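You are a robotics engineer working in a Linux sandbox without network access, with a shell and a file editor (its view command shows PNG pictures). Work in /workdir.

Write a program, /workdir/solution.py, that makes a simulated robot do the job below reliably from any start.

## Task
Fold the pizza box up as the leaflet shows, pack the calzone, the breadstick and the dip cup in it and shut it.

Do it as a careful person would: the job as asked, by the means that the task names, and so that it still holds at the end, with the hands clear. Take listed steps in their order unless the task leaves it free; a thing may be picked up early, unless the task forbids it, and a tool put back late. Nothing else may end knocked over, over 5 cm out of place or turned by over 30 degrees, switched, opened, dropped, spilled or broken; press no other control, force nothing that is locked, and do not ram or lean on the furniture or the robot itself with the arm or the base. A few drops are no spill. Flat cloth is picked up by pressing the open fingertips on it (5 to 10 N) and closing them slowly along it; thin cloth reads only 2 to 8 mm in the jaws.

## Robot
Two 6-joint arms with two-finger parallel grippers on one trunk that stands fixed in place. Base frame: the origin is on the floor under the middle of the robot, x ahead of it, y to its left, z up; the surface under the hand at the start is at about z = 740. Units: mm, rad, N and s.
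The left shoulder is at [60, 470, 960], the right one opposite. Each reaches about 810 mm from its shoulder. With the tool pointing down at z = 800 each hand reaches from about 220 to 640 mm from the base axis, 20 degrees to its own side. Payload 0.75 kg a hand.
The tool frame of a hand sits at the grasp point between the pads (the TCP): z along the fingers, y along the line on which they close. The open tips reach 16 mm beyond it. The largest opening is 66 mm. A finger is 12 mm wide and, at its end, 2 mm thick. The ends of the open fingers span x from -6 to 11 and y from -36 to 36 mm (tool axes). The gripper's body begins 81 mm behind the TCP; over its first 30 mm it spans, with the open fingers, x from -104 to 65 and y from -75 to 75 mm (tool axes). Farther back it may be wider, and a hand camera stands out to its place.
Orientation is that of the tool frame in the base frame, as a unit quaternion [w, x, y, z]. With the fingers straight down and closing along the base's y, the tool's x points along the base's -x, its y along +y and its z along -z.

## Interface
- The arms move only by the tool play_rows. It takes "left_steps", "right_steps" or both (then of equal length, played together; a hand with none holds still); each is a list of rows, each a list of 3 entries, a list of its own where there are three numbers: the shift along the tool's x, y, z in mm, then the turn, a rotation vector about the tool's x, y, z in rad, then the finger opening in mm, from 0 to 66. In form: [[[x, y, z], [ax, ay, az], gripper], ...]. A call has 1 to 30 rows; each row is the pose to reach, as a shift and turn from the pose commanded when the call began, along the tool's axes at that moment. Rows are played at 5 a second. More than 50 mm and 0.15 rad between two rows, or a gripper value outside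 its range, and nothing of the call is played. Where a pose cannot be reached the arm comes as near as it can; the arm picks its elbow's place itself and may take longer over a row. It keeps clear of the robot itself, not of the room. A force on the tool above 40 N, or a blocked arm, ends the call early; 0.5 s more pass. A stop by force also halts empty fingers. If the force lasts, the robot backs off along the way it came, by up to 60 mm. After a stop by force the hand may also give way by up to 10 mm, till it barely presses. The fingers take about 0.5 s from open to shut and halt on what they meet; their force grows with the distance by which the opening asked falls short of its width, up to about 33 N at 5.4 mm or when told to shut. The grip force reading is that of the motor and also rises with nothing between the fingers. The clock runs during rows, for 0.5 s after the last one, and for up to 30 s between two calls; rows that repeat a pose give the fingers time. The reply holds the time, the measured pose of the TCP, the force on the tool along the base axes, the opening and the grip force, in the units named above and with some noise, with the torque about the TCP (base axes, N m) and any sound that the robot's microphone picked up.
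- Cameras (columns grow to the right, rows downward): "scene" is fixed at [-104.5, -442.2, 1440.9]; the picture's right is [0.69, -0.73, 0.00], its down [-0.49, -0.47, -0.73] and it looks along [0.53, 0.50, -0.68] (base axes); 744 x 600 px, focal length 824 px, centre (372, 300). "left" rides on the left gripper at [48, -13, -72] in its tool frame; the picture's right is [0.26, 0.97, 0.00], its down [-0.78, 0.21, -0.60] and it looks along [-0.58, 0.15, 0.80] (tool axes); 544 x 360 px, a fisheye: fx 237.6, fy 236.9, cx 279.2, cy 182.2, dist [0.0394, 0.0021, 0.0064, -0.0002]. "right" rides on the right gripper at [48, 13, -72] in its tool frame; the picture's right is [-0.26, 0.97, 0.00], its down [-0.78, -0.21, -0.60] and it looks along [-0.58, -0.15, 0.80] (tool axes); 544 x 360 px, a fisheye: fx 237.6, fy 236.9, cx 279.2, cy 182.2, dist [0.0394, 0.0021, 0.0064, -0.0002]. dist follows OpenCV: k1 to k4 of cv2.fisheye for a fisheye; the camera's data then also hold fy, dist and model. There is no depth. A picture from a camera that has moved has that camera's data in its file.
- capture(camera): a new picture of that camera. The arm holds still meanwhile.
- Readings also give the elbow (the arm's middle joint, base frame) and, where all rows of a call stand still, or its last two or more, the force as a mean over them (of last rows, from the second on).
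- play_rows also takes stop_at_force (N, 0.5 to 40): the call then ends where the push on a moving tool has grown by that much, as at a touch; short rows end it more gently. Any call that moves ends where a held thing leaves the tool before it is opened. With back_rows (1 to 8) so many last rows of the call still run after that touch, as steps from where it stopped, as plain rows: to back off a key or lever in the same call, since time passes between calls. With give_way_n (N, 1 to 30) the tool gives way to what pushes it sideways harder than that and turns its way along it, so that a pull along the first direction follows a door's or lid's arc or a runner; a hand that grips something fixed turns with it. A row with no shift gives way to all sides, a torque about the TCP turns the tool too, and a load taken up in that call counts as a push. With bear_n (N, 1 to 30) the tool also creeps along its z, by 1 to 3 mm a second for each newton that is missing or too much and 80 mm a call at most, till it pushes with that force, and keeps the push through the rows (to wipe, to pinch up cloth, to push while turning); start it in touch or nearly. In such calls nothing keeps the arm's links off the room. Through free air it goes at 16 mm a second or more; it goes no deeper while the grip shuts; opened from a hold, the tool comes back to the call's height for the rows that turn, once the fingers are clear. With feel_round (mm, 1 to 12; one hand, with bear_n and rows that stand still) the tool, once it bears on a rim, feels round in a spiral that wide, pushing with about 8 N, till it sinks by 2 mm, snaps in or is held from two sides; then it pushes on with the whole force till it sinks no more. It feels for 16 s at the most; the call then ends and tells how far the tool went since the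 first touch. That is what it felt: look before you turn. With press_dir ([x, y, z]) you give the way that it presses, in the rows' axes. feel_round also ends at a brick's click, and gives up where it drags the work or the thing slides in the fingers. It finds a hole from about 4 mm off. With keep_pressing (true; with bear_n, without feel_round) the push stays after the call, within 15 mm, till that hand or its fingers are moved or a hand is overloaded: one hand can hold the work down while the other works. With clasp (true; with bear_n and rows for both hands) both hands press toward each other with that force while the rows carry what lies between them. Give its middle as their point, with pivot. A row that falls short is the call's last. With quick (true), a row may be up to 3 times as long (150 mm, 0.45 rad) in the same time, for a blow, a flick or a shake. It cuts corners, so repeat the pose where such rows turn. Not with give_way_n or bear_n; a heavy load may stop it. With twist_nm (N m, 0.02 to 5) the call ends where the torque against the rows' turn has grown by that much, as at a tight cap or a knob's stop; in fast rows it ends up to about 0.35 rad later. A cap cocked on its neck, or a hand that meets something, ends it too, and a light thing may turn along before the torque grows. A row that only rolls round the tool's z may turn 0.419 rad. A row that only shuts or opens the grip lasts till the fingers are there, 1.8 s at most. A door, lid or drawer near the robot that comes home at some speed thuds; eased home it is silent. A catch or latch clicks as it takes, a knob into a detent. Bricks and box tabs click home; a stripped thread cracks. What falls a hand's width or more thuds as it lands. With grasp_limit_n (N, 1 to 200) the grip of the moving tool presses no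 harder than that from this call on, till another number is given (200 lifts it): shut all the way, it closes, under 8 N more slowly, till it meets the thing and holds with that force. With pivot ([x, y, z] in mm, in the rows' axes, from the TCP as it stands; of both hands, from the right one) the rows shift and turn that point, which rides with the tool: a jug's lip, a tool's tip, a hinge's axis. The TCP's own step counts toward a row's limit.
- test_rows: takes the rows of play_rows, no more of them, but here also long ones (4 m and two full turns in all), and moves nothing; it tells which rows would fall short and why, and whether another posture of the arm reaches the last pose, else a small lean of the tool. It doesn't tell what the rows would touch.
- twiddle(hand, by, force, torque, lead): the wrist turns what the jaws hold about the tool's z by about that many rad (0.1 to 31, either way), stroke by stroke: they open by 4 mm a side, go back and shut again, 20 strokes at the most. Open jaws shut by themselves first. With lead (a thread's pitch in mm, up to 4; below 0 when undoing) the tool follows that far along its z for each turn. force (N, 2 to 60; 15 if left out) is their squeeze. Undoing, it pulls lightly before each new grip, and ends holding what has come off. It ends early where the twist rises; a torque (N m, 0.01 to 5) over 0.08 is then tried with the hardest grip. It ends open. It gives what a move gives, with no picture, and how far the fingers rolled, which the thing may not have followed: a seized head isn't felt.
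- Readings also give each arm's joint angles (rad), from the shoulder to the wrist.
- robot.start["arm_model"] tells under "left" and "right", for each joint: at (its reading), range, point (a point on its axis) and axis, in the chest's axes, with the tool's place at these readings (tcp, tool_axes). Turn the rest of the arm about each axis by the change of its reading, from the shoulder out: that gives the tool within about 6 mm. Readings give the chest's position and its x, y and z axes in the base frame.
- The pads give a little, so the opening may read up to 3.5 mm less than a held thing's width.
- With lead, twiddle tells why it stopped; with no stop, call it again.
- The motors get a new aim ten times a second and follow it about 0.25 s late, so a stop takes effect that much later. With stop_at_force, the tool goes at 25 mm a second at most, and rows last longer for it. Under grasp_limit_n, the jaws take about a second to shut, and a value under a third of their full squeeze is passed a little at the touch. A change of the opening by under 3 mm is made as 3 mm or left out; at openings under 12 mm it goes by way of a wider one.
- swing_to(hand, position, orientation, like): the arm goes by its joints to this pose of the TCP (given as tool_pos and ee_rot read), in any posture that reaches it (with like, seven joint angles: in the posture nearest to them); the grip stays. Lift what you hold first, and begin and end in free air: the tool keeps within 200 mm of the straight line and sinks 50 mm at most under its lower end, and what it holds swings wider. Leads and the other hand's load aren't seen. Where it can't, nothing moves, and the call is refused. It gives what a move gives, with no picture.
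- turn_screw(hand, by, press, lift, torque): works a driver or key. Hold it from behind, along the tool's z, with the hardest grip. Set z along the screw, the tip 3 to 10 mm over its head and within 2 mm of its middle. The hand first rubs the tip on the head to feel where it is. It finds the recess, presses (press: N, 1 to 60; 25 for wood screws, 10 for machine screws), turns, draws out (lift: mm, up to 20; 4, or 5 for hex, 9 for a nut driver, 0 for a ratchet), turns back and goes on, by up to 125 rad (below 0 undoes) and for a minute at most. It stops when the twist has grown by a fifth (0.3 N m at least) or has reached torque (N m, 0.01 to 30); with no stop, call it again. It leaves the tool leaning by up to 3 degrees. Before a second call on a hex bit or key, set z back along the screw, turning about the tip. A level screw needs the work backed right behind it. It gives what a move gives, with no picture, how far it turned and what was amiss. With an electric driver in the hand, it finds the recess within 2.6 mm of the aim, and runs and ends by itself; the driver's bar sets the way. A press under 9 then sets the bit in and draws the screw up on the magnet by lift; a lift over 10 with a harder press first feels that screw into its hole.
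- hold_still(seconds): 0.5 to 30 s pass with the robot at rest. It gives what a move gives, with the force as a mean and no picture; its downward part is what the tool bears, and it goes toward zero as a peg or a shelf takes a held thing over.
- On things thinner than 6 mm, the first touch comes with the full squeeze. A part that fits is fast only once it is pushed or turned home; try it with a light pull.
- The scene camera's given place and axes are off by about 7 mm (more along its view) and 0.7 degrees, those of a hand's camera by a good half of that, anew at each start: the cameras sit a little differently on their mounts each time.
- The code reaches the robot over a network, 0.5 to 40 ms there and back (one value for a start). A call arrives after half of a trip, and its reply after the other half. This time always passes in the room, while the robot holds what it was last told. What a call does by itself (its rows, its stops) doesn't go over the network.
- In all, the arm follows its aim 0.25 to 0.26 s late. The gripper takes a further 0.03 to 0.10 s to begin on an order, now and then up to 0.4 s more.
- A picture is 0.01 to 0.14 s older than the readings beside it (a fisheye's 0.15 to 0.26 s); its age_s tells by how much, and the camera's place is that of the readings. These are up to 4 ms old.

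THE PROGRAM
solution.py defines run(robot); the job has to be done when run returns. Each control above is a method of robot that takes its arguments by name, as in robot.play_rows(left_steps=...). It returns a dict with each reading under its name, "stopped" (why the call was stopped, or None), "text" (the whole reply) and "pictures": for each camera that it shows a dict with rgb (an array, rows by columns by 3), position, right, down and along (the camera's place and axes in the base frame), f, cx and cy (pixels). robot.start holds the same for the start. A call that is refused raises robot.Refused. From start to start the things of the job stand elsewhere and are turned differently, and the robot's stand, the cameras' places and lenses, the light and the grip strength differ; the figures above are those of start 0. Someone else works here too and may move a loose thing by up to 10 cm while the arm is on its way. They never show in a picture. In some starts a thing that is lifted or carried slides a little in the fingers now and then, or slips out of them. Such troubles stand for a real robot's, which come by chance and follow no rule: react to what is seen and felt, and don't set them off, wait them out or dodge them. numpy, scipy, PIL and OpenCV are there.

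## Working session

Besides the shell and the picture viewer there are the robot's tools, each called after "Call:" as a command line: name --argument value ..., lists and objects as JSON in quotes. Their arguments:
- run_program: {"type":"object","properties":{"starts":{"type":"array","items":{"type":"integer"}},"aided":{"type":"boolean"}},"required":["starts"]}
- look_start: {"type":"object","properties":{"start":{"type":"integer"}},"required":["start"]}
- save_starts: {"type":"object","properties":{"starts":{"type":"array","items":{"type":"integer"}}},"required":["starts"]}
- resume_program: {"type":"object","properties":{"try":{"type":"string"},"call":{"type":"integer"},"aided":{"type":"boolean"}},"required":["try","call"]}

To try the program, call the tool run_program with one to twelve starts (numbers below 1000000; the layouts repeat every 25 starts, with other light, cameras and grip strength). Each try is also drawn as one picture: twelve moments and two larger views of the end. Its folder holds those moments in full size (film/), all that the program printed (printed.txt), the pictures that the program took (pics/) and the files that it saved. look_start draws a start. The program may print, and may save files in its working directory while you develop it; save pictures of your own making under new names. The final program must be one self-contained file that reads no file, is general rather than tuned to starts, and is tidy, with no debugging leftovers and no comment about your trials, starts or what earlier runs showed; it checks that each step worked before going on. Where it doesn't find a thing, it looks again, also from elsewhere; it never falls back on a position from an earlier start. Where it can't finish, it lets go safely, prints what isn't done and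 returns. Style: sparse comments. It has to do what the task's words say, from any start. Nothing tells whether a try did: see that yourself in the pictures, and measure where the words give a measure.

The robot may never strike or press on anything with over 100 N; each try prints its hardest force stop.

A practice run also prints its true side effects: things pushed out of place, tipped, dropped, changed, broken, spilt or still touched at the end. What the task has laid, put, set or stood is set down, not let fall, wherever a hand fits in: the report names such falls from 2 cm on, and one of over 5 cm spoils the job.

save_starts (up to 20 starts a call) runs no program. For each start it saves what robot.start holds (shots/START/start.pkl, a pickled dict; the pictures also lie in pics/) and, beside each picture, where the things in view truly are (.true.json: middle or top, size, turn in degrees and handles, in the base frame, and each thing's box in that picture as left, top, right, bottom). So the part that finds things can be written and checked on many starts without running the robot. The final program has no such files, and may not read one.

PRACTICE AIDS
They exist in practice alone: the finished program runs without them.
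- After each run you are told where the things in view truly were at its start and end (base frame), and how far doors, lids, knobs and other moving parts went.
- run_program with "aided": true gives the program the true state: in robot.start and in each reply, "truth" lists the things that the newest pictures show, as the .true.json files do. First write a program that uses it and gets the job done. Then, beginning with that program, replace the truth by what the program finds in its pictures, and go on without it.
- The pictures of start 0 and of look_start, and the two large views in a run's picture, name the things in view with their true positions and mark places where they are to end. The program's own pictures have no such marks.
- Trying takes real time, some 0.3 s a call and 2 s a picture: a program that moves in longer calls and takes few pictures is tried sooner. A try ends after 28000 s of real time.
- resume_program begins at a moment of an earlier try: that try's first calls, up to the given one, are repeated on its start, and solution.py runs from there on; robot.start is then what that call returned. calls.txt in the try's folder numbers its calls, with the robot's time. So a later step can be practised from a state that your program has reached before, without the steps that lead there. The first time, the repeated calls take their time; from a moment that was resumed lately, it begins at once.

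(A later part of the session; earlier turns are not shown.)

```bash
        self.bend("front", 25, lambda: self.raise_front(self.right), {"top": 15, "inner": 12, "near side": 6})

    def inner_wall(self):
        def down():
            return sum(self.box.angles[name] for name in ("front", "top", "inner")) > 250

        def look():
            self.inspect(self.right, {"front": 20, "top": 40, "inner": 40})

        def roll():
            self.roll(self.right)
            self.expect({name: 89 for name in TRAY[:4]})

        self.ideal = (385, 100)
        self.settle()
        before = self.clicks
        self.until("roll the inner wall over", down, roll, look)
        self.let_go(self.left)
        self.until("lock the inner wall", lambda: self.clicks > before and down(),
                   lambda: self.go(self.right, *self.press_front(self.right, 27, (0, 8, 16, 24))), look)
        self.fixed = {name: 90 for name in TRAY}
        self.expect(self.fixed)

    def wings_and_flap(self):
        self.settle()
        for name, middle in (("near wing", 245), ("far wing", 245), ("flap", 0)):
            self.lift(name, middle)
        for name in ("near wing", "far wing"):
            self.bend(name, 86, lambda: self.sweep(self.left, name, 178, 235, 10, FLOOR_SPOTS))
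        tops = iter((120, 132, 144, 150))
        self.bend("flap", 54, lambda: self.sweep(self.left, "flap", next(tops), 0, 12, FLOOR_SPOTS))

    def back_wall(self):
        self.bend("back", 9, lambda: self.lift_lid(self.left), {"back": 15, "lid": 12})
        self.bend("back", 27, lambda: self.raise_back(self.left), {"back": 25, "lid": 20, "flap": 8})

    def seek_food(self, food):
        """Look over the board and the box until all three things are seen."""
        found = {}
        self.let_go(self.right)
        board = self.things[np.abs(self.things[:, 1] + 180) < 200]
        board = board[board[:, 0] < self.behind + 200]
        places = [item.foot for item in food.values()] or [np.median(board, 0) if len(board) else np.array([450, -200, TABLE])]
        places += [self.box.place[:3, 3], *[np.array([x, y, TABLE]) for y in (-200, 0, -330) for x in (400, 600)]]
        for place in places:
            if any(np.linalg.norm(place - item.foot) < 40 for item in found.values()):
                continue
            points = place + np.mgrid[-120:121:60, -50:51:50, 0:1].reshape(3, -1).T
            found = self.find_food(self.view(self.right, points, place + Z * 270)) | found
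            if len(found) == len(FOOD):
                return found
        raise Stuck("cannot see the " + " and the ".join(name for name in FOOD if name not in found))

    def pack(self):
        food, set_down = {}, set()

        def look():
            food.update(self.seek_food(food))

        def put_in(name):
            self.put_in(self.right, name, food)
            food[name] = food[name]._replace(foot=apply(self.box.place, [*FOOD[name][1], CARD]))
            set_down.add(name)

        def inside(name):
            item = food[name]
            along = turn(Z * rad(item.heading))[:, 0] * (item.size[0] - item.size[1]) / 2
            ends = apply(inv(self.box.place), [item.foot + along, item.foot - along])[:, :2]
            return name in set_down and np.abs(ends).max() + item.size[1] / 2 < 80

        self.settle()
        self.park(self.left)
        look()
        for name in [*FOOD, *FOOD]:
            self.until(f"pack the {name}", lambda: inside(name), lambda: put_in(name), look, 6)

    def close(self):
        def done():
            return self.box.angles["back"] + self.box.angles["lid"] > 176 and self.box.angles["flap"] > 75

        def look():
            self.inspect(self.right, {"back": 12, "lid": 30, "flap": 20})

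        self.inspect(self.left, {"back": 8, "lid": 8})
        self.until("shut the lid", done, self.shut, look)

    def begin(self):
        self.calibrate()
        self.ideal = (385, 215)
        self.behind = max(385, self.edge + 98) + 175


STEPS = [(Job.begin, "finding the box"), (Job.side_walls, "the side walls"), (Job.ears, "the ears"),
         (Job.front_wall, "the front wall"), (Job.inner_wall, "the inner wall"), (Job.wings_and_flap, "the wings and the flap"),
         (Job.back_wall, "the back wall"), (Job.pack, "packing the food"), (Job.close, "shutting the lid")]
E
cat >> src/dev2.py <<'E'

    def find_food(self, view):
        found = super().find_food(view)
        self.say(self.calls, "food", *[f"{n[:3]} d={(it.foot - [*self.T[n]['centre'][:2], self.T[n]['foot_top_z'][0]]).round(1).tolist()} h={(it.heading - self.T[n]['yaw'] + 90) % 180 - 90:.0f} {it.size.round().tolist()}" if n in self.T else n for n, it in found.items()])
        return found

    def until(self, what, done, act, look, tries=4):
        def logged():
            self.say("==", what, "call", self.calls, "t", int(time.time() - self.t0))
            self.save()
            try:
                act()
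            except Stuck as e:
                self.say("!!", type(e).__name__, e); print("!!", self.calls, what, e)
                raise
        super().until(what, done, logged, look, tries)

    def drag(self, goal, *a):
        self.say("== drag to", goal[:2, 3].round(), "call", self.calls)
        try:
            super().drag(goal, *a)
        except Stuck as e:
            self.say("!!", type(e).__name__, e)
            raise

    KEEP = "bare edge things loose fixed card_yellow ideal behind clicks calls T".split()

    def save(self):
        state = {k: getattr(self, k) for k in self.KEEP} | {"box": (self.box.place, self.box.angles)}
        for h in (self.left, self.right):
            state[h.name] = {k: v for k, v in vars(h).items() if k not in ("chain", "step")} | {"step": vars(h.step) | {"box": None}}
        with open("states.pkl", "ab") as f: pickle.dump(state, f)

    def restore(self, state):
        for k in self.KEEP: setattr(self, k, state[k])
        self.box = Box(*state["box"])
        for h in (self.left, self.right):
            vars(h).update({k: v for k, v in state[h.name].items() if k != "step"}); h.step = Step(**state[h.name]["step"])


class G(Dev, Job):
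    pass


def run(robot, state=None, first=0, last=99):
    if "RESUME" in globals():
        import base64, zlib
        state, first = pickle.loads(zlib.decompress(base64.b64decode(RESUME[0]))), RESUME[1]
        robot.start.setdefault("pictures", {})
        for h in ("left", "right"): robot.start["pictures"].setdefault(h, {"position": np.zeros(3)})
    g = G(robot)
    if state: g.restore(state)
    try:
        for i, (step, what) in list(enumerate(STEPS))[first:globals().get("LAST", 99)]:
            g.say("######", i, what, "call", g.calls)
            if i: g.save()
            step(g)
        print("ALL DONE")
    except Stuck as e:
        print("STUCK in", what, e); g.say("STUCK", e)
    g._old = {}
    print(g.calls, "calls", int(time.time() - g.t0), "s", g.changes())
E
cat > mk.sh <<'E'
#!/bin/bash
# ./mk.sh [LAST=n] [run call step]  -> dev build, optionally resuming
cd /workdir; for f in kin2 box2 arm view eyes ops job dev2; do cat src/$f.py; echo; echo; done > solution.py
if [[ $1 == LAST=* ]]; then echo $1 >> solution.py; shift; fi
if [ -n "$1" ]; then python3 - "$@" >> solution.py <<'P'
import sys,pickle,zlib,base64
run,call,step=sys.argv[1],int(sys.argv[2]),int(sys.argv[3])
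f=open(f'/workdir/runs/{run}/states.pkl','rb')
while True:
    s=pickle.load(f)
    if s['calls']==call: break
print('RESUME=',repr((base64.b64encode(zlib.compress(pickle.dumps(s))).decode(),step)))
P
fi
python3 -m py_compile solution.py
E
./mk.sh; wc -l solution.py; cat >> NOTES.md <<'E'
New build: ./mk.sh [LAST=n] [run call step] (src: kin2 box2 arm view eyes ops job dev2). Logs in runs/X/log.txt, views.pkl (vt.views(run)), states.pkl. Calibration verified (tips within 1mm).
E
```

```text
1729 solution.py
```

```bash
cd /workdir; ls; cat mk.sh; wc -l src/*.py; cat src/kin2.py src/box2.py
```

```text
__pycache__
a_.py
avg.py
fake.py
last.sh
mk.sh
mont.py
pics
rect.py
runs
shots
solution.py
src
start0
t1.py
t2.py
t3.py
t4.py
tools.py
v
vt.py
#!/bin/bash
# ./mk.sh [LAST=n] [run call step]  -> dev build, optionally resuming
cd /workdir; for f in kin2 box2 arm view eyes ops job dev2; do cat src/$f.py; echo; echo; done > solution.py
if [[ $1 == LAST=* ]]; then echo $1 >> solution.py; shift; fi
if [ -n "$1" ]; then python3 - "$@" >> solution.py <<'P'
import sys,pickle,zlib,base64
run,call,step=sys.argv[1],int(sys.argv[2]),int(sys.argv[3])
f=open(f'/workdir/runs/{run}/states.pkl','rb')
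while True:
    s=pickle.load(f)
    if s['calls']==call: break
print('RESUME=',repr((base64.b64encode(zlib.compress(pickle.dumps(s))).decode(),step)))
P
fi
python3 -m py_compile solution.py
   308 src/arm.py
    88 src/box.py
   144 src/box2.py
    47 src/dev.py
   150 src/dev2.py
    20 src/e1.py
    16 src/e10.py
     8 src/e11.py
    13 src/e12.py
    22 src/e13.py
     7 src/e14.py
    16 src/e15.py
    33 src/e16.py
     7 src/e17.py
    13 src/e18.py
    26 src/e19.py
    37 src/e2.py
     9 src/e20.py
    19 src/e21.py
     5 src/e22.py
     4 src/e23.py
     6 src/e24.py
     5 src/e25.py
    14 src/e26.py
     9 src/e27.py
     9 src/e28.py
     8 src/e29.py
    25 src/e3.py
     8 src/e30.py
    11 src/e31.py
     8 src/e32.py
     5 src/e33.py
    19 src/e4.py
    24 src/e5.py
    27 src/e6.py
    51 src/e7.py
    19 src/e8.py
     5 src/e9.py
   173 src/eyes.py
   195 src/f1.py
   190 src/job.py
   117 src/kin.py
   115 src/kin2.py
    76 src/motion0.py
   139 src/motion1.py
   187 src/motion2.py
   498 src/ops.py
   485 src/ops_old.py
   135 src/view.py
  3555 total
from collections import namedtuple

import numpy as np
import cv2
from scipy.optimize import least_squares
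from scipy.spatial.distance import cdist
from scipy.spatial.transform import Rotation

X, Y, Z = np.eye(3)
rad, deg = np.radians, np.degrees


def unit(v):
    v = np.asarray(v, float)
    return v / np.linalg.norm(v)


def turn(vector):
    return cv2.Rodrigues(np.asarray(vector, float))[0]


def turn_of(R):
    return Rotation.from_matrix(R).as_rotvec()


def cross(a, b):
    return np.array([a[1] * b[2] - a[2] * b[1], a[2] * b[0] - a[0] * b[2], a[0] * b[1] - a[1] * b[0]])


def pose(p=(0, 0, 0), R=None):
    T = np.eye(4)
    T[:3, 3] = p
    if R is not None:
        T[:3, :3] = R
    return T


def inv(T):
    return pose(-T[:3, :3].T @ T[:3, 3], T[:3, :3].T)


def apply(T, points):
    return np.asarray(points, float) @ T[:3, :3].T + T[:3, 3]


def about(point, axis, angle):
    R = turn(np.asarray(axis, float) * angle)
    return pose(np.asarray(point, float) - R @ point, R)


def axes(z, y):
    z = unit(z)
    y = unit(y - z * np.dot(y, z))
    return np.column_stack([cross(y, z), y, z])


def blend(A, B, s):
    R = A[:3, :3] @ turn(s * turn_of(A[:3, :3].T @ B[:3, :3]))
    return pose(A[:3, 3] + s * (B[:3, 3] - A[:3, 3]), R)


def gap(A, B):
    return np.linalg.norm(A[:3, 3] - B[:3, 3]), np.linalg.norm(turn_of(A[:3, :3].T @ B[:3, :3]))


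class Chain:
    """Kinematics of one arm, from the robot's arm model."""

    def __init__(self, model, chest):
        used = [i for i, a in enumerate(model["axis"]) if np.linalg.norm(a) > 0.5]
        self.used = used
        self.limits = np.array(model["range"])[used]
        point = np.array(model["point"])[used] + chest
        axis = np.array(model["axis"])[used]
        self.shoulder = point[1]
        self.upper = np.linalg.norm(point[2] - point[1])
        self.fore = np.linalg.norm(point[4] - point[2])
        self.hand = np.linalg.norm(np.array(model["tcp"]) + chest - point[4])
        self.bend = np.arccos((point[2] - point[1])[2] / self.upper) - model["at"][1]
        self.sign = np.sign(axis[0][2])

    def links(self, q):
        """Elbow, wrist, tool pose and the joints' axes."""
        R0 = turn(Z * self.sign * q[0])
        elbow = self.shoulder + R0 @ turn(Y * (q[1] + self.bend)) @ Z * self.upper
        R2 = R0 @ turn(Y * (q[1] + q[2]))
        wrist = elbow + R2[:, 2] * self.fore
        R3 = R2 @ turn(Z * self.sign * q[3])
        R = R3 @ turn(Y * q[4]) @ turn(Z * self.sign * q[5])
        axis = [Z * self.sign, R0[:, 1], R0[:, 1], R2[:, 2] * self.sign, R3[:, 1], R[:, 2] * self.sign]
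        return elbow, wrist, pose(wrist + R[:, 2] * self.hand, R), np.array(axis)

    def tool(self, q):
        return self.links(q)[2]

    def jacobian(self, q):
        elbow, wrist, T, axis = self.links(q)
        point = np.array([self.shoulder, self.shoulder, elbow, wrist, wrist, wrist])
        return np.vstack([np.cross(axis, T[:3, 3] - point).T, axis.T])

    def solve(self, T):
        """The elbow-up joint angles that reach T, or None."""
        d = T[:3, 3] - T[:3, 2] * self.hand - self.shoulder
        reach = np.linalg.norm(d)
        if not 150 < reach < self.upper + self.fore - 1:
            return None
        heading = np.arctan2(d[1], d[0])
        lean = np.arccos(d[2] / reach)
        a = np.arccos((self.upper ** 2 + reach ** 2 - self.fore ** 2) / (2 * self.upper * reach))
        b = np.arccos((self.fore ** 2 + reach ** 2 - self.upper ** 2) / (2 * self.fore * reach))
        W = (turn(Z * heading) @ turn(Y * (lean + b))).T @ T[:3, :3]
        return np.array([self.sign * heading, lean - a - self.bend, a + b + self.bend,
                         self.sign * np.arctan2(W[1, 2], W[0, 2]),
                         np.arccos(np.clip(W[2, 2], -1, 1)),
                         self.sign * np.arctan2(W[2, 1], -W[2, 0])])
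TABLE = 740.0
CARD = 3.0


def mirrored(half):
    return half + [(-x, y) for x, y in half[::-1]]


def blank():
    """Each panel's parent, outward direction, crease distance and outline on the flat blank."""
    panels = {
        "base": (None, (0, 0), 0, mirrored([(86.5, -91.5), (86.5, 91.5)])),
        "front": ("base", (0, -1), 91.5, mirrored([(86.5, -142.6), (86.5, -91.5)])),
        "top": ("front", (0, -1), 142.6, mirrored([(83.8, -149.4), (83.8, -142.6)])),
        "inner": ("top", (0, -1), 149.4, mirrored([(80.8, -198.7), (83.8, -149.4)])),
        "back": ("base", (0, 1), 91.5, mirrored([(86.5, 91.5), (86.5, 142.8)])),
        "lid": ("back", (0, 1), 142.8, mirrored([(82, 142.8), (82, 316.2)])),
        "flap": ("lid", (0, 1), 316.2, mirrored([(77.4, 316.2), (65.5, 358.4)])),
    }
    for s, n in ((-1, "near "), (1, "far ")):
        for name, parent, out, crease, outline in (
            ("side", "base", (s, 0), 86.5, [(86.5, -88.2), (137.6, -88.2), (137.6, 88.2), (86.5, 88.2)]),
            ("front ear", n + "side", (0, -1), 88.2,
             [(88.5, -148), (125.7, -148), (135.7, -128.2), (135.7, -88.2), (88.5, -88.2)]),
            ("back ear", n + "side", (0, 1), 88.2,
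             [(88.5, 88.2), (135.7, 88.2), (135.7, 126.8), (125.7, 146.6), (88.5, 146.6)]),
            ("wing", "lid", (s, 0), 82,
             [(82, 147), (94.6, 152.6), (105.9, 163.4), (115.7, 178.2), (125.1, 196.6), (125.1, 292.3), (82, 309.4)]),
        ):
            panels[n + name] = (parent, out, crease, [(s * x, y) for x, y in outline[::s]])
    return {name: Panel(*p) for name, p in panels.items()}


class Panel:
    def __init__(self, parent, out, crease, outline):
        self.parent = parent
        self.out = np.array([*out, 0.0])
        self.along = np.cross(self.out, Z)
        self.hinge = self.out * crease + Z * CARD / 2
        self.outline = np.array(outline, float)
        self.span = (self.outline @ self.out[:2]).max() - crease
        self.length = np.ptp(self.outline @ self.along[:2])
        edge = np.roll(self.outline, -1, 0) - self.outline
        self.normals = edge[:, ::-1] * [1, -1] / np.linalg.norm(edge, axis=1)[:, None]
        self.reach = np.sum(self.normals * self.outline, 1)
        rim = [np.linspace(a, a + e, int(np.linalg.norm(e) / 9) + 1, endpoint=False) for a, e in zip(self.outline, edge)]
        grid = np.mgrid[-140:140:20, -200:360:20].reshape(2, -1).T
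        self.rim = np.insert(np.vstack(rim), 2, CARD / 2, 1)
        self.cloud = np.insert(np.vstack([*rim, grid[self.covers(grid, -5)]]), 2, CARD / 2, 1)

    def point(self, across, radius, height=0.0):
        """A point of the flat blank: along the crease (as x or y), out from it and above the underside."""
        return np.abs(self.along) * across + self.hinge + self.out * radius + Z * (height - CARD / 2)

    def covers(self, points, margin=0.0):
        return np.all(points[..., :2] @ self.normals.T - self.reach < margin, -1)


PANELS = blank()
CREASES = list(PANELS)[1:]
RIM = np.vstack([panel.rim for panel in PANELS.values()])
RIM_STEP = np.vstack([np.roll(panel.rim, -1, 0) - panel.rim for panel in PANELS.values()])
RIM_PANEL = np.concatenate([[i] * len(panel.rim) for i, panel in enumerate(PANELS.values())])


class Box:
    def __init__(self, place, angles=None):
        self.place = place
        self.angles = {name: 0.0 for name in PANELS} | (angles or {})
        self.frames, self.cloud = {}, None

    def bent(self, angles):
        return Box(self.place, self.angles | angles)

    def varied(self, x):
        """Shifted (mm) and turned (degrees) in its own axes, and with each crease bent further."""
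        return Box(self.place @ pose(x[:3], turn(rad(x[3:6]))), {name: self.angles[name] + a for name, a in zip(CREASES, x[6:])})

    def on_table(self):
        return Box(pose([*self.place[:2, 3], TABLE], turn(Z * rad(self.yaw))), self.angles)

    @property
    def yaw(self):
        return deg(np.arctan2(self.place[1, 0], self.place[0, 0]))

    def rim_frames(self):
        return np.array([self.frame(name) for name in PANELS])[RIM_PANEL]

    def frame(self, name):
        """From the flat blank to the room, for one panel."""
        panel = PANELS[name]
        if panel.parent is None:
            return self.place
        if name not in self.frames:
            self.frames[name] = self.frame(panel.parent) @ about(panel.hinge, panel.along, rad(self.angles[name]))
        return self.frames[name]

    def raised(self):
        """Points on the panels that stand off the table, and the panel of each."""
        if self.cloud is None:
            points = np.vstack([apply(self.frame(name), panel.cloud) for name, panel in PANELS.items()])
            names = np.concatenate([[name] * len(panel.cloud) for name, panel in PANELS.items()])
            high = points[:, 2] > TABLE + 8
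            self.cloud = points[high], names[high]
        return self.cloud


def finger_points(width):
    """Points on the edges of both fingers, in the tool frame."""
    s = np.arange(0, 60, 1.5)
    return np.vstack([np.column_stack([x, side * (width / 2 + y), 16 - s])
                      for x in (-3.5 - 0.28 * s, 8.5 + 0.17 * s) for y in (0.1 * s, 2 + 0.38 * s) for side in (-1, 1)])


def against(box, name, across, radius, R, width=0, torque=0.0, drop=0.0):
    """The step in which the fingers touch a panel's outer face, with their tips near the given spot."""
    panel, F = PANELS[name], box.frame(name)
    back = -F[:3, 2]
    if back[2] < 0:
        back = unit(back * [1, 1, 0])
    spot = apply(F, panel.point(across, radius))
    spot[2] = max(spot[2] - drop, TABLE + 5)
    T = pose(spot - R @ tip_corner(R, F[:3, 2], width), R)
    points = finger_points(width)
    flat, way = apply(inv(F) @ T, points), F[:3, :3].T @ back
    shift = flat[:, 2] / -way[2]
    flat += shift[:, None] * way
    shift -= 1000 * ~panel.covers(flat, 0.5)
    weight = np.exp((shift - shift.max()) / 0.5)
    weight /= weight.sum()
    T[:3, 3] += back * (shift.max() if shift.max() > -500 else 0)
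    lever = max((weight @ flat - panel.hinge) @ panel.out, 20)
    push = F[:3, 2] * [1, 1, 0.55 if F[2, 2] > 0 else 1]
    return Step(T, width, push / (push @ F[:3, 2]) * torque / lever, weight @ points, box)


def beside(step, name, margin):
    """The step drawn back from a panel's outer face, so far that the fingers can rise past it."""
    F = step.box.frame(name)
    back = unit(-F[:3, 2] * [1, 1, 0])
    panel, fingers = apply(F, PANELS[name].cloud), apply(step.T, finger_points(step.width))
    near = (cdist(panel @ cross(back, Z)[:, None], fingers @ cross(back, Z)[:, None]) < 12) & (panel[:, 2:] > fingers[:, 2] - 4)
    overlap = (panel @ back)[:, None] - fingers @ back
    return step.moved(back * (overlap[near].max(initial=0) + margin))
```

```bash
cd /workdir; cat src/arm.py
```

```text
STIFFNESS = np.array([75, 300, 310, 58, 115, 12]) * 1000
TIP = np.array([2.5, 0, 16])
PLATFORM = (175, 833)
BODY = np.array([(0, -52, -97, 27), (0, 52, -97, 27), (0, -18, -103, 32), (0, 18, -103, 32), (-79, 0, -105, 29),
                 (-45, 0, -115, 26), (48, 0, -82, 22), (0, 0, -135, 38), (0, 0, -168, 36), (0, 0, -200, 38)], float)
NOTHING = np.zeros((1, 3)), np.zeros(1)
KNUCKLES = np.array([14, 26, 40, 56, 74])


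class Stuck(Exception):
    """The work cannot go on from here."""


class Again(Stuck):
    """This attempt went wrong; look, and make another."""


class Step:
    """A tool pose with its opening, the force to exert at a point of the tool, and the box's shape by then."""

    def __init__(self, T, width, push=(0, 0, 0), point=TIP, box=None):
        self.T, self.width, self.box = T, width, box
        self.push, self.point = np.array(push, float), np.array(point, float)

    def toward(self, other, s):
        point = self.point + s * (other.point - self.point)
        T = blend(self.T @ pose(self.point), other.T @ pose(other.point), s) @ pose(-point)
        return Step(T, self.width + s * (other.width - self.width), self.push + s * (other.push - self.push), point)

    def moved(self, shift=(0, 0, 0), width=None, push=(0, 0, 0)):
        return Step(pose(shift) @ self.T, self.width if width is None else width, push, self.point, self.box)


def finger(p, R, width, side=0, push=(0, 0, 0), order=None):
    """The step that puts one fingertip (or the middle between them) at p."""
    point = TIP + Y * side * width / 2
    return Step(pose(p - R @ point, R), width if order is None else order, push, point)


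def tip_corner(R, direction, width):
    """The point of the fingertips that is foremost in a direction."""
    return TIP + np.clip(8 * direction @ R, -1, 1) * [6, width / 2 + 2, 0]


def corner(p, R, width, push=(0, 0, 0)):
    """The step that puts the lowest corner of the fingertips at p."""
    point = tip_corner(R, -Z, width)
    return Step(pose(p - R @ point, R), width, push, point)


def leaning(heading, tilt, roll=0):
    """Tool axes with the wrist leaning toward a heading; the jaws are level at roll 0 and 180."""
    d = np.array([np.cos(rad(heading)), np.sin(rad(heading)), 0])
    return axes(-Z * np.cos(rad(tilt)) - d * np.sin(rad(tilt)), cross(d, Z)) @ turn(Z * rad(roll))


class Arm:
    def __init__(self, start, name):
        self.name = name
        self.chain = Chain(start["arm_model"][name], np.array(start["chest position"]))
        self.offset, self.mount = np.zeros(6), np.zeros(6)
        self.low = np.maximum(self.chain.limits[:, 0], [-9, -9, 0.3, -9, 0.2, -9])
        self.high = np.minimum(self.chain.limits[:, 1], [9, 9, 2.6, 9, 2.1, 9])
        self.read(start)
        self.eye = apply(inv(self.raw), start["pictures"][name]["position"])
        self.sync()

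    def read(self, reply):
        w, x, y, z = reply[self.name + "_ee_rot"]
        self.joints = list(reply[self.name + "_joint angles"])
        self.q = np.array(self.joints)[self.chain.used]
        self.raw = pose(reply[self.name + "_tool_pos"], Rotation.from_quat([x, y, z, w]).as_matrix())
        self.force = np.array(reply[self.name + "_wrist_force"])
        self.width = reply[self.name + "_width"]
        self.squeeze = reply[self.name + "_gripper_force"]

    @property
    def at(self):
        return self.chain.tool(self.q + self.offset) @ inv(self.chain.tool(self.q)) @ self.raw

    def correct(self, offset, mount):
        self.aim, self.strain = self.aim + offset - self.offset, self.strain + offset - self.offset
        self.offset, self.mount = offset, mount
        self.step = Step(self.chain.tool(self.aim), self.step.width)

    def sync(self):
        self.step = Step(self.at, self.width)
        self.aim = self.strain = self.q + self.offset
        self.side = np.zeros(6)
        self.command, self.anchored = self.raw, False

    def room(self, q):
        """How far the joints are from their limits."""
        return min((q - self.offset - self.low).min(), (self.high - q + self.offset).min())

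    def balls(self, q, width):
        """Spheres that cover the fingers, the hand and the arm."""
        elbow, wrist, T, _ = self.chain.links(q)
        s = np.r_[KNUCKLES, KNUCKLES]
        side = np.repeat([-1, 1], len(KNUCKLES))
        fingers = np.column_stack([2.5 - 0.055 * s, side * (width / 2 + 0.2 * s), 16 - s, 4.5 + 0.19 * s])
        hand = np.vstack([fingers, BODY])
        links = [a + (b - a) * k for a, b in ((wrist, elbow), (elbow, self.chain.shoulder)) for k in np.arange(1, 7) / 6]
        return np.vstack([apply(T, hand[:, :3]), links]), np.r_[hand[:, 3], np.full(len(links), 42)]

    def lead(self, step):
        """The pose to command so that the soft arm ends in the step, with its force."""
        q = self.chain.solve(step.T)
        if q is None or np.abs(q - self.aim).max() > 0.9:
            raise Stuck(f"the {self.name} arm cannot reach {step.T[:3, 3].round()}")
        elbow, wrist, T, axis = self.chain.links(q)
        pivot = np.array([self.chain.shoulder] * 2 + [elbow] + [wrist] * 3)
        bend = np.cross(apply(T, step.point) - pivot, step.push)
        bend = np.sum(axis * bend, 1) / STIFFNESS
        load = np.sum(axis * np.cross(wrist + 90 * T[:3, 2] - pivot, -Z), 1) / 1000
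        strain = q + 0.05 * bend
        self.side = np.clip(self.side + (strain - self.strain) / 0.001, -1, 1)
        self.aim, self.step, self.strain = q, step, strain
        sag = load * [0, 0.041, 0.027, 0.11, 0.04, 0]
        rub = np.array([0.0016, 0.004 + 0.021 * abs(load[1]), 0.007, 0.0036, 0.0037, 0.0035])
        rub *= np.where(self.side * bend < 0, np.maximum(0, 1 - np.abs(bend) / rub), 1)
        return self.chain.tool(q - self.offset - sag + bend + rub * self.side)

    def line(self, goals, pace=25, angle=0.1):
        a, steps = self.step, []
        for b in goals:
            d, t = gap(a.T, b.T)
            n = int(max(d / pace, t / angle, np.linalg.norm(b.push - a.push) / 6)) + 1
            steps += [a.toward(b, (i + 1) / n) for i in range(n)]
            a = b
        return steps


class Rig:
    """Moves both arms, clear of each other and of the room."""

    def __init__(self, robot):
        self.robot = robot
        self.left, self.right = Arm(robot.start, "left"), Arm(robot.start, "right")
        self.box = None
        self.behind = 560
        self.loose = np.empty((0, 4))
        self.clicks = 0

    def other(self, arm):
        return self.right if arm is self.left else self.left

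    def take(self, reply):
        self.left.read(reply)
        self.right.read(reply)
        self.clicks += str(reply.get("heard", "")).count("click")

    def anchor(self, arm):
        """Make the commanded pose known again; rows are counted from it."""
        command = arm.lead(arm.step)
        x, y, z, w = Rotation.from_matrix(command[:3, :3]).as_quat()
        try:
            reply = self.robot.swing_to(hand=arm.name, position=command[:3, 3].tolist(), orientation=[w, x, y, z], like=arm.joints)
        except self.robot.Refused:
            return
        self.take(reply)
        if reply["stopped"]:
            arm.sync()
        else:
            arm.command, arm.anchored = command, True

    def recover(self, moved):
        """A stop lets both arms go slack: anchor them, and bring an arm that stood still back to its work."""
        kept = {arm: arm.step for arm in (self.left, self.right) if arm not in moved}
        for arm in (self.left, self.right):
            arm.sync()
        for arm in (self.left, self.right):
            self.anchor(arm)
        for arm, step in kept.items():
            if np.any(step.push):
                self.play({arm: arm.line([step.moved(), step], 5)}, again=False)

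    def play(self, plans, again=True, **options):
        """Play steps on one or both arms; False if that was cut short."""
        rows, last = [], {arm: arm.command for arm in plans}
        for j in range(max(map(len, plans.values()))):
            steps = {arm: plan[min(j, len(plan) - 1)] for arm, plan in plans.items()}
            poses = {arm: arm.lead(step) for arm, step in steps.items()}
            n = int(max(np.max(np.array(gap(last[arm], poses[arm])) / (48, 0.145)) for arm in plans)) + 1
            rows += [{arm: (blend(last[arm], poses[arm], (i + 1) / n), steps[arm].width) for arm in plans} for i in range(n)]
            last = poses
        for i in range(0, len(rows), 30):
            part, call = rows[i:i + 30], {}
            for arm in plans:
                moves = [(inv(arm.command) @ row[arm][0], row[arm][1]) for row in part]
                call[arm.name + "_steps"] = [[D[:3, 3].tolist(), turn_of(D[:3, :3]).tolist(), float(np.clip(width, 0, 66))]
                                             for D, width in moves]
                arm.command = part[-1][arm][0]
            reply = self.robot.play_rows(**call, **options)
            self.take(reply)
            if reply["stopped"] or any("out of reach" in key for key in reply):
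                self.recover(plans if again else (self.left, self.right))
                return False
        return True

    def do(self, plans, **options):
        if not self.play(plans, **options):
            raise Again("a move was cut short")

    def go(self, arm, *goals, pace=25, angle=0.1, **options):
        self.do({arm: arm.line(goals, pace, angle)}, **options)

    def grip(self, arm, width, rows=2, **options):
        self.do({arm: [arm.step.moved(width=width, push=arm.step.push)] * rows}, **options)

    @staticmethod
    def apart(a, b):
        return (cdist(a[0], b[0]) - a[1][:, None] - b[1]).min() - 10

    def clearance(self, arm, q, width, box=None, touch=(), beside=None):
        """The least room to spare around the arm, in mm; the fingers may touch the named panels."""
        centre, radius = arm.balls(q, width)
        n = 2 * len(KNUCKLES)
        x, z = centre[:, 0], centre[:, 2]
        out = np.column_stack([x - PLATFORM[0], z - PLATFORM[1]])
        platform = np.linalg.norm(np.maximum(out, 0), axis=1) + np.minimum(out.max(1), 0)
        leaflet = (self.behind + 0.75 * (z - TABLE) - x) * 0.8
        leaflet += np.maximum(0, -80 - centre[:, 1]) * 3
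        room = [(platform - radius).min() - 4, (leaflet - radius).min(), (z - radius)[n:].min() - TABLE - 8]
        room.append((np.linalg.norm(centre - arm.chain.shoulder, axis=1) - radius)[:n + len(BODY)].min() - 130)
        if beside is None:
            beside = self.other(arm).balls(self.other(arm).aim, self.other(arm).step.width)
        room.append(self.apart((centre, radius), beside))
        if len(self.loose):
            room.append((cdist(centre, self.loose[:, :3]) - radius[:, None] - self.loose[:, 3]).min() - 4)
        box = box or self.box
        if box is not None and len(box.raised()[0]):
            points, names = box.raised()
            apart = cdist(centre[:n + len(BODY)], points) - radius[:n + len(BODY), None]
            apart[n:] -= 5
            apart[:n, np.isin(names, touch)] = np.inf
            room.append(apart.min())
        return min(room)

    def merit(self, arm, steps, touch=(), beside=None):
        """How comfortably the arm can go through the steps; below zero it cannot."""
        merit, last = 1.0, None
        for step in steps:
            q = arm.chain.solve(step.T)
            if q is None or last is not None and np.abs(q - last).max() > 2:
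                return -9
            merit, last = min(merit, (arm.room(q) - 0.03) / 0.15), q
            if merit < 0:
                return merit - 1
        for step in steps:
            merit = min(merit, self.clearance(arm, arm.chain.solve(step.T), step.width, step.box, touch, beside) / 15)
            if merit < -1:
                break
        return merit

    def choose(self, arm, ways, steps_of, touch=(), beside=None):
        """Of (cost, way) pairs, the way with the best merit for its cost; None if none is possible."""
        best, found = -np.inf, None
        for cost, way in sorted(ways, key=lambda pair: pair[0]):
            if 1 - cost <= best:
                break
            merit = self.merit(arm, steps_of(way), touch, beside)
            if merit >= 0 and merit - cost > best:
                best, found = merit - cost, way
        return found

    def route(self, arm, goal, width):
        """Joint postures that lead to the goal through free air."""
        def between(a, b, fine=1.0):
            n = int(np.abs((b - a) / [0.045, 0.045, 0.045, 0.09, 0.09, 0.11]).max() * fine) + 1
            return [a + (b - a) * (i + 1) / n for i in range(n)]

        def free(a, b):
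            return all(self.clearance(arm, q, width) >= least and arm.chain.tool(q)[2, 3] > floor for q in between(a, b, 0.8))

        start = arm.aim
        least = min(10, self.clearance(arm, start, width) - 2, self.clearance(arm, goal, width) - 2)
        floor = min(TABLE + 70, arm.chain.tool(start)[2, 3] - 4, arm.chain.tool(goal)[2, 3] - 4)
        if free(start, goal):
            return between(start, goal)
        random = np.random.default_rng(0)
        for spread in np.linspace(0.1, 1, 150):
            lift = spread * random.normal([-0.3, -0.5, 0.1, 0, 0, 0], [0.3, 0.25, 0.25, 0.3, 0.3, 0.3])
            share = random.uniform(0, 0.5)
            a, b = (np.clip(start + (goal - start) * s + lift, arm.low + 0.15, arm.high - 0.15) for s in (share, 1 - share))
            if free(start, a) and free(b, goal) and free(a, b):
                return between(start, a) + between(a, b) + between(b, goal)
        raise Stuck(f"the {self.name} arm finds no free way")

    def park(self, arm):
        self.travel(arm, Step(pose([330, 440 * np.sign(arm.chain.shoulder[1]), 960], axes(-Z, Y)), 40))

    def travel(self, arm, goal):
        q = arm.chain.solve(goal.T)
        if q is None:
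            raise Stuck(f"the {arm.name} arm cannot reach {goal.T[:3, 3].round()}")
        other = self.other(arm)
        if self.apart(arm.balls(q, goal.width), other.balls(other.aim, other.step.width)) < 0 and not np.any(other.step.push):
            self.park(other)
        for _ in range(3):
            if not arm.anchored:
                self.anchor(arm)
            path = self.route(arm, q, max(goal.width, arm.step.width))
            steps = [Step(arm.chain.tool(p), goal.width) for p in [arm.aim, *path, q]]
            if self.play({arm: steps}) and arm.anchored:
                arm.step = goal
                return
        raise Stuck(f"the {arm.name} arm is held up on its way")
```

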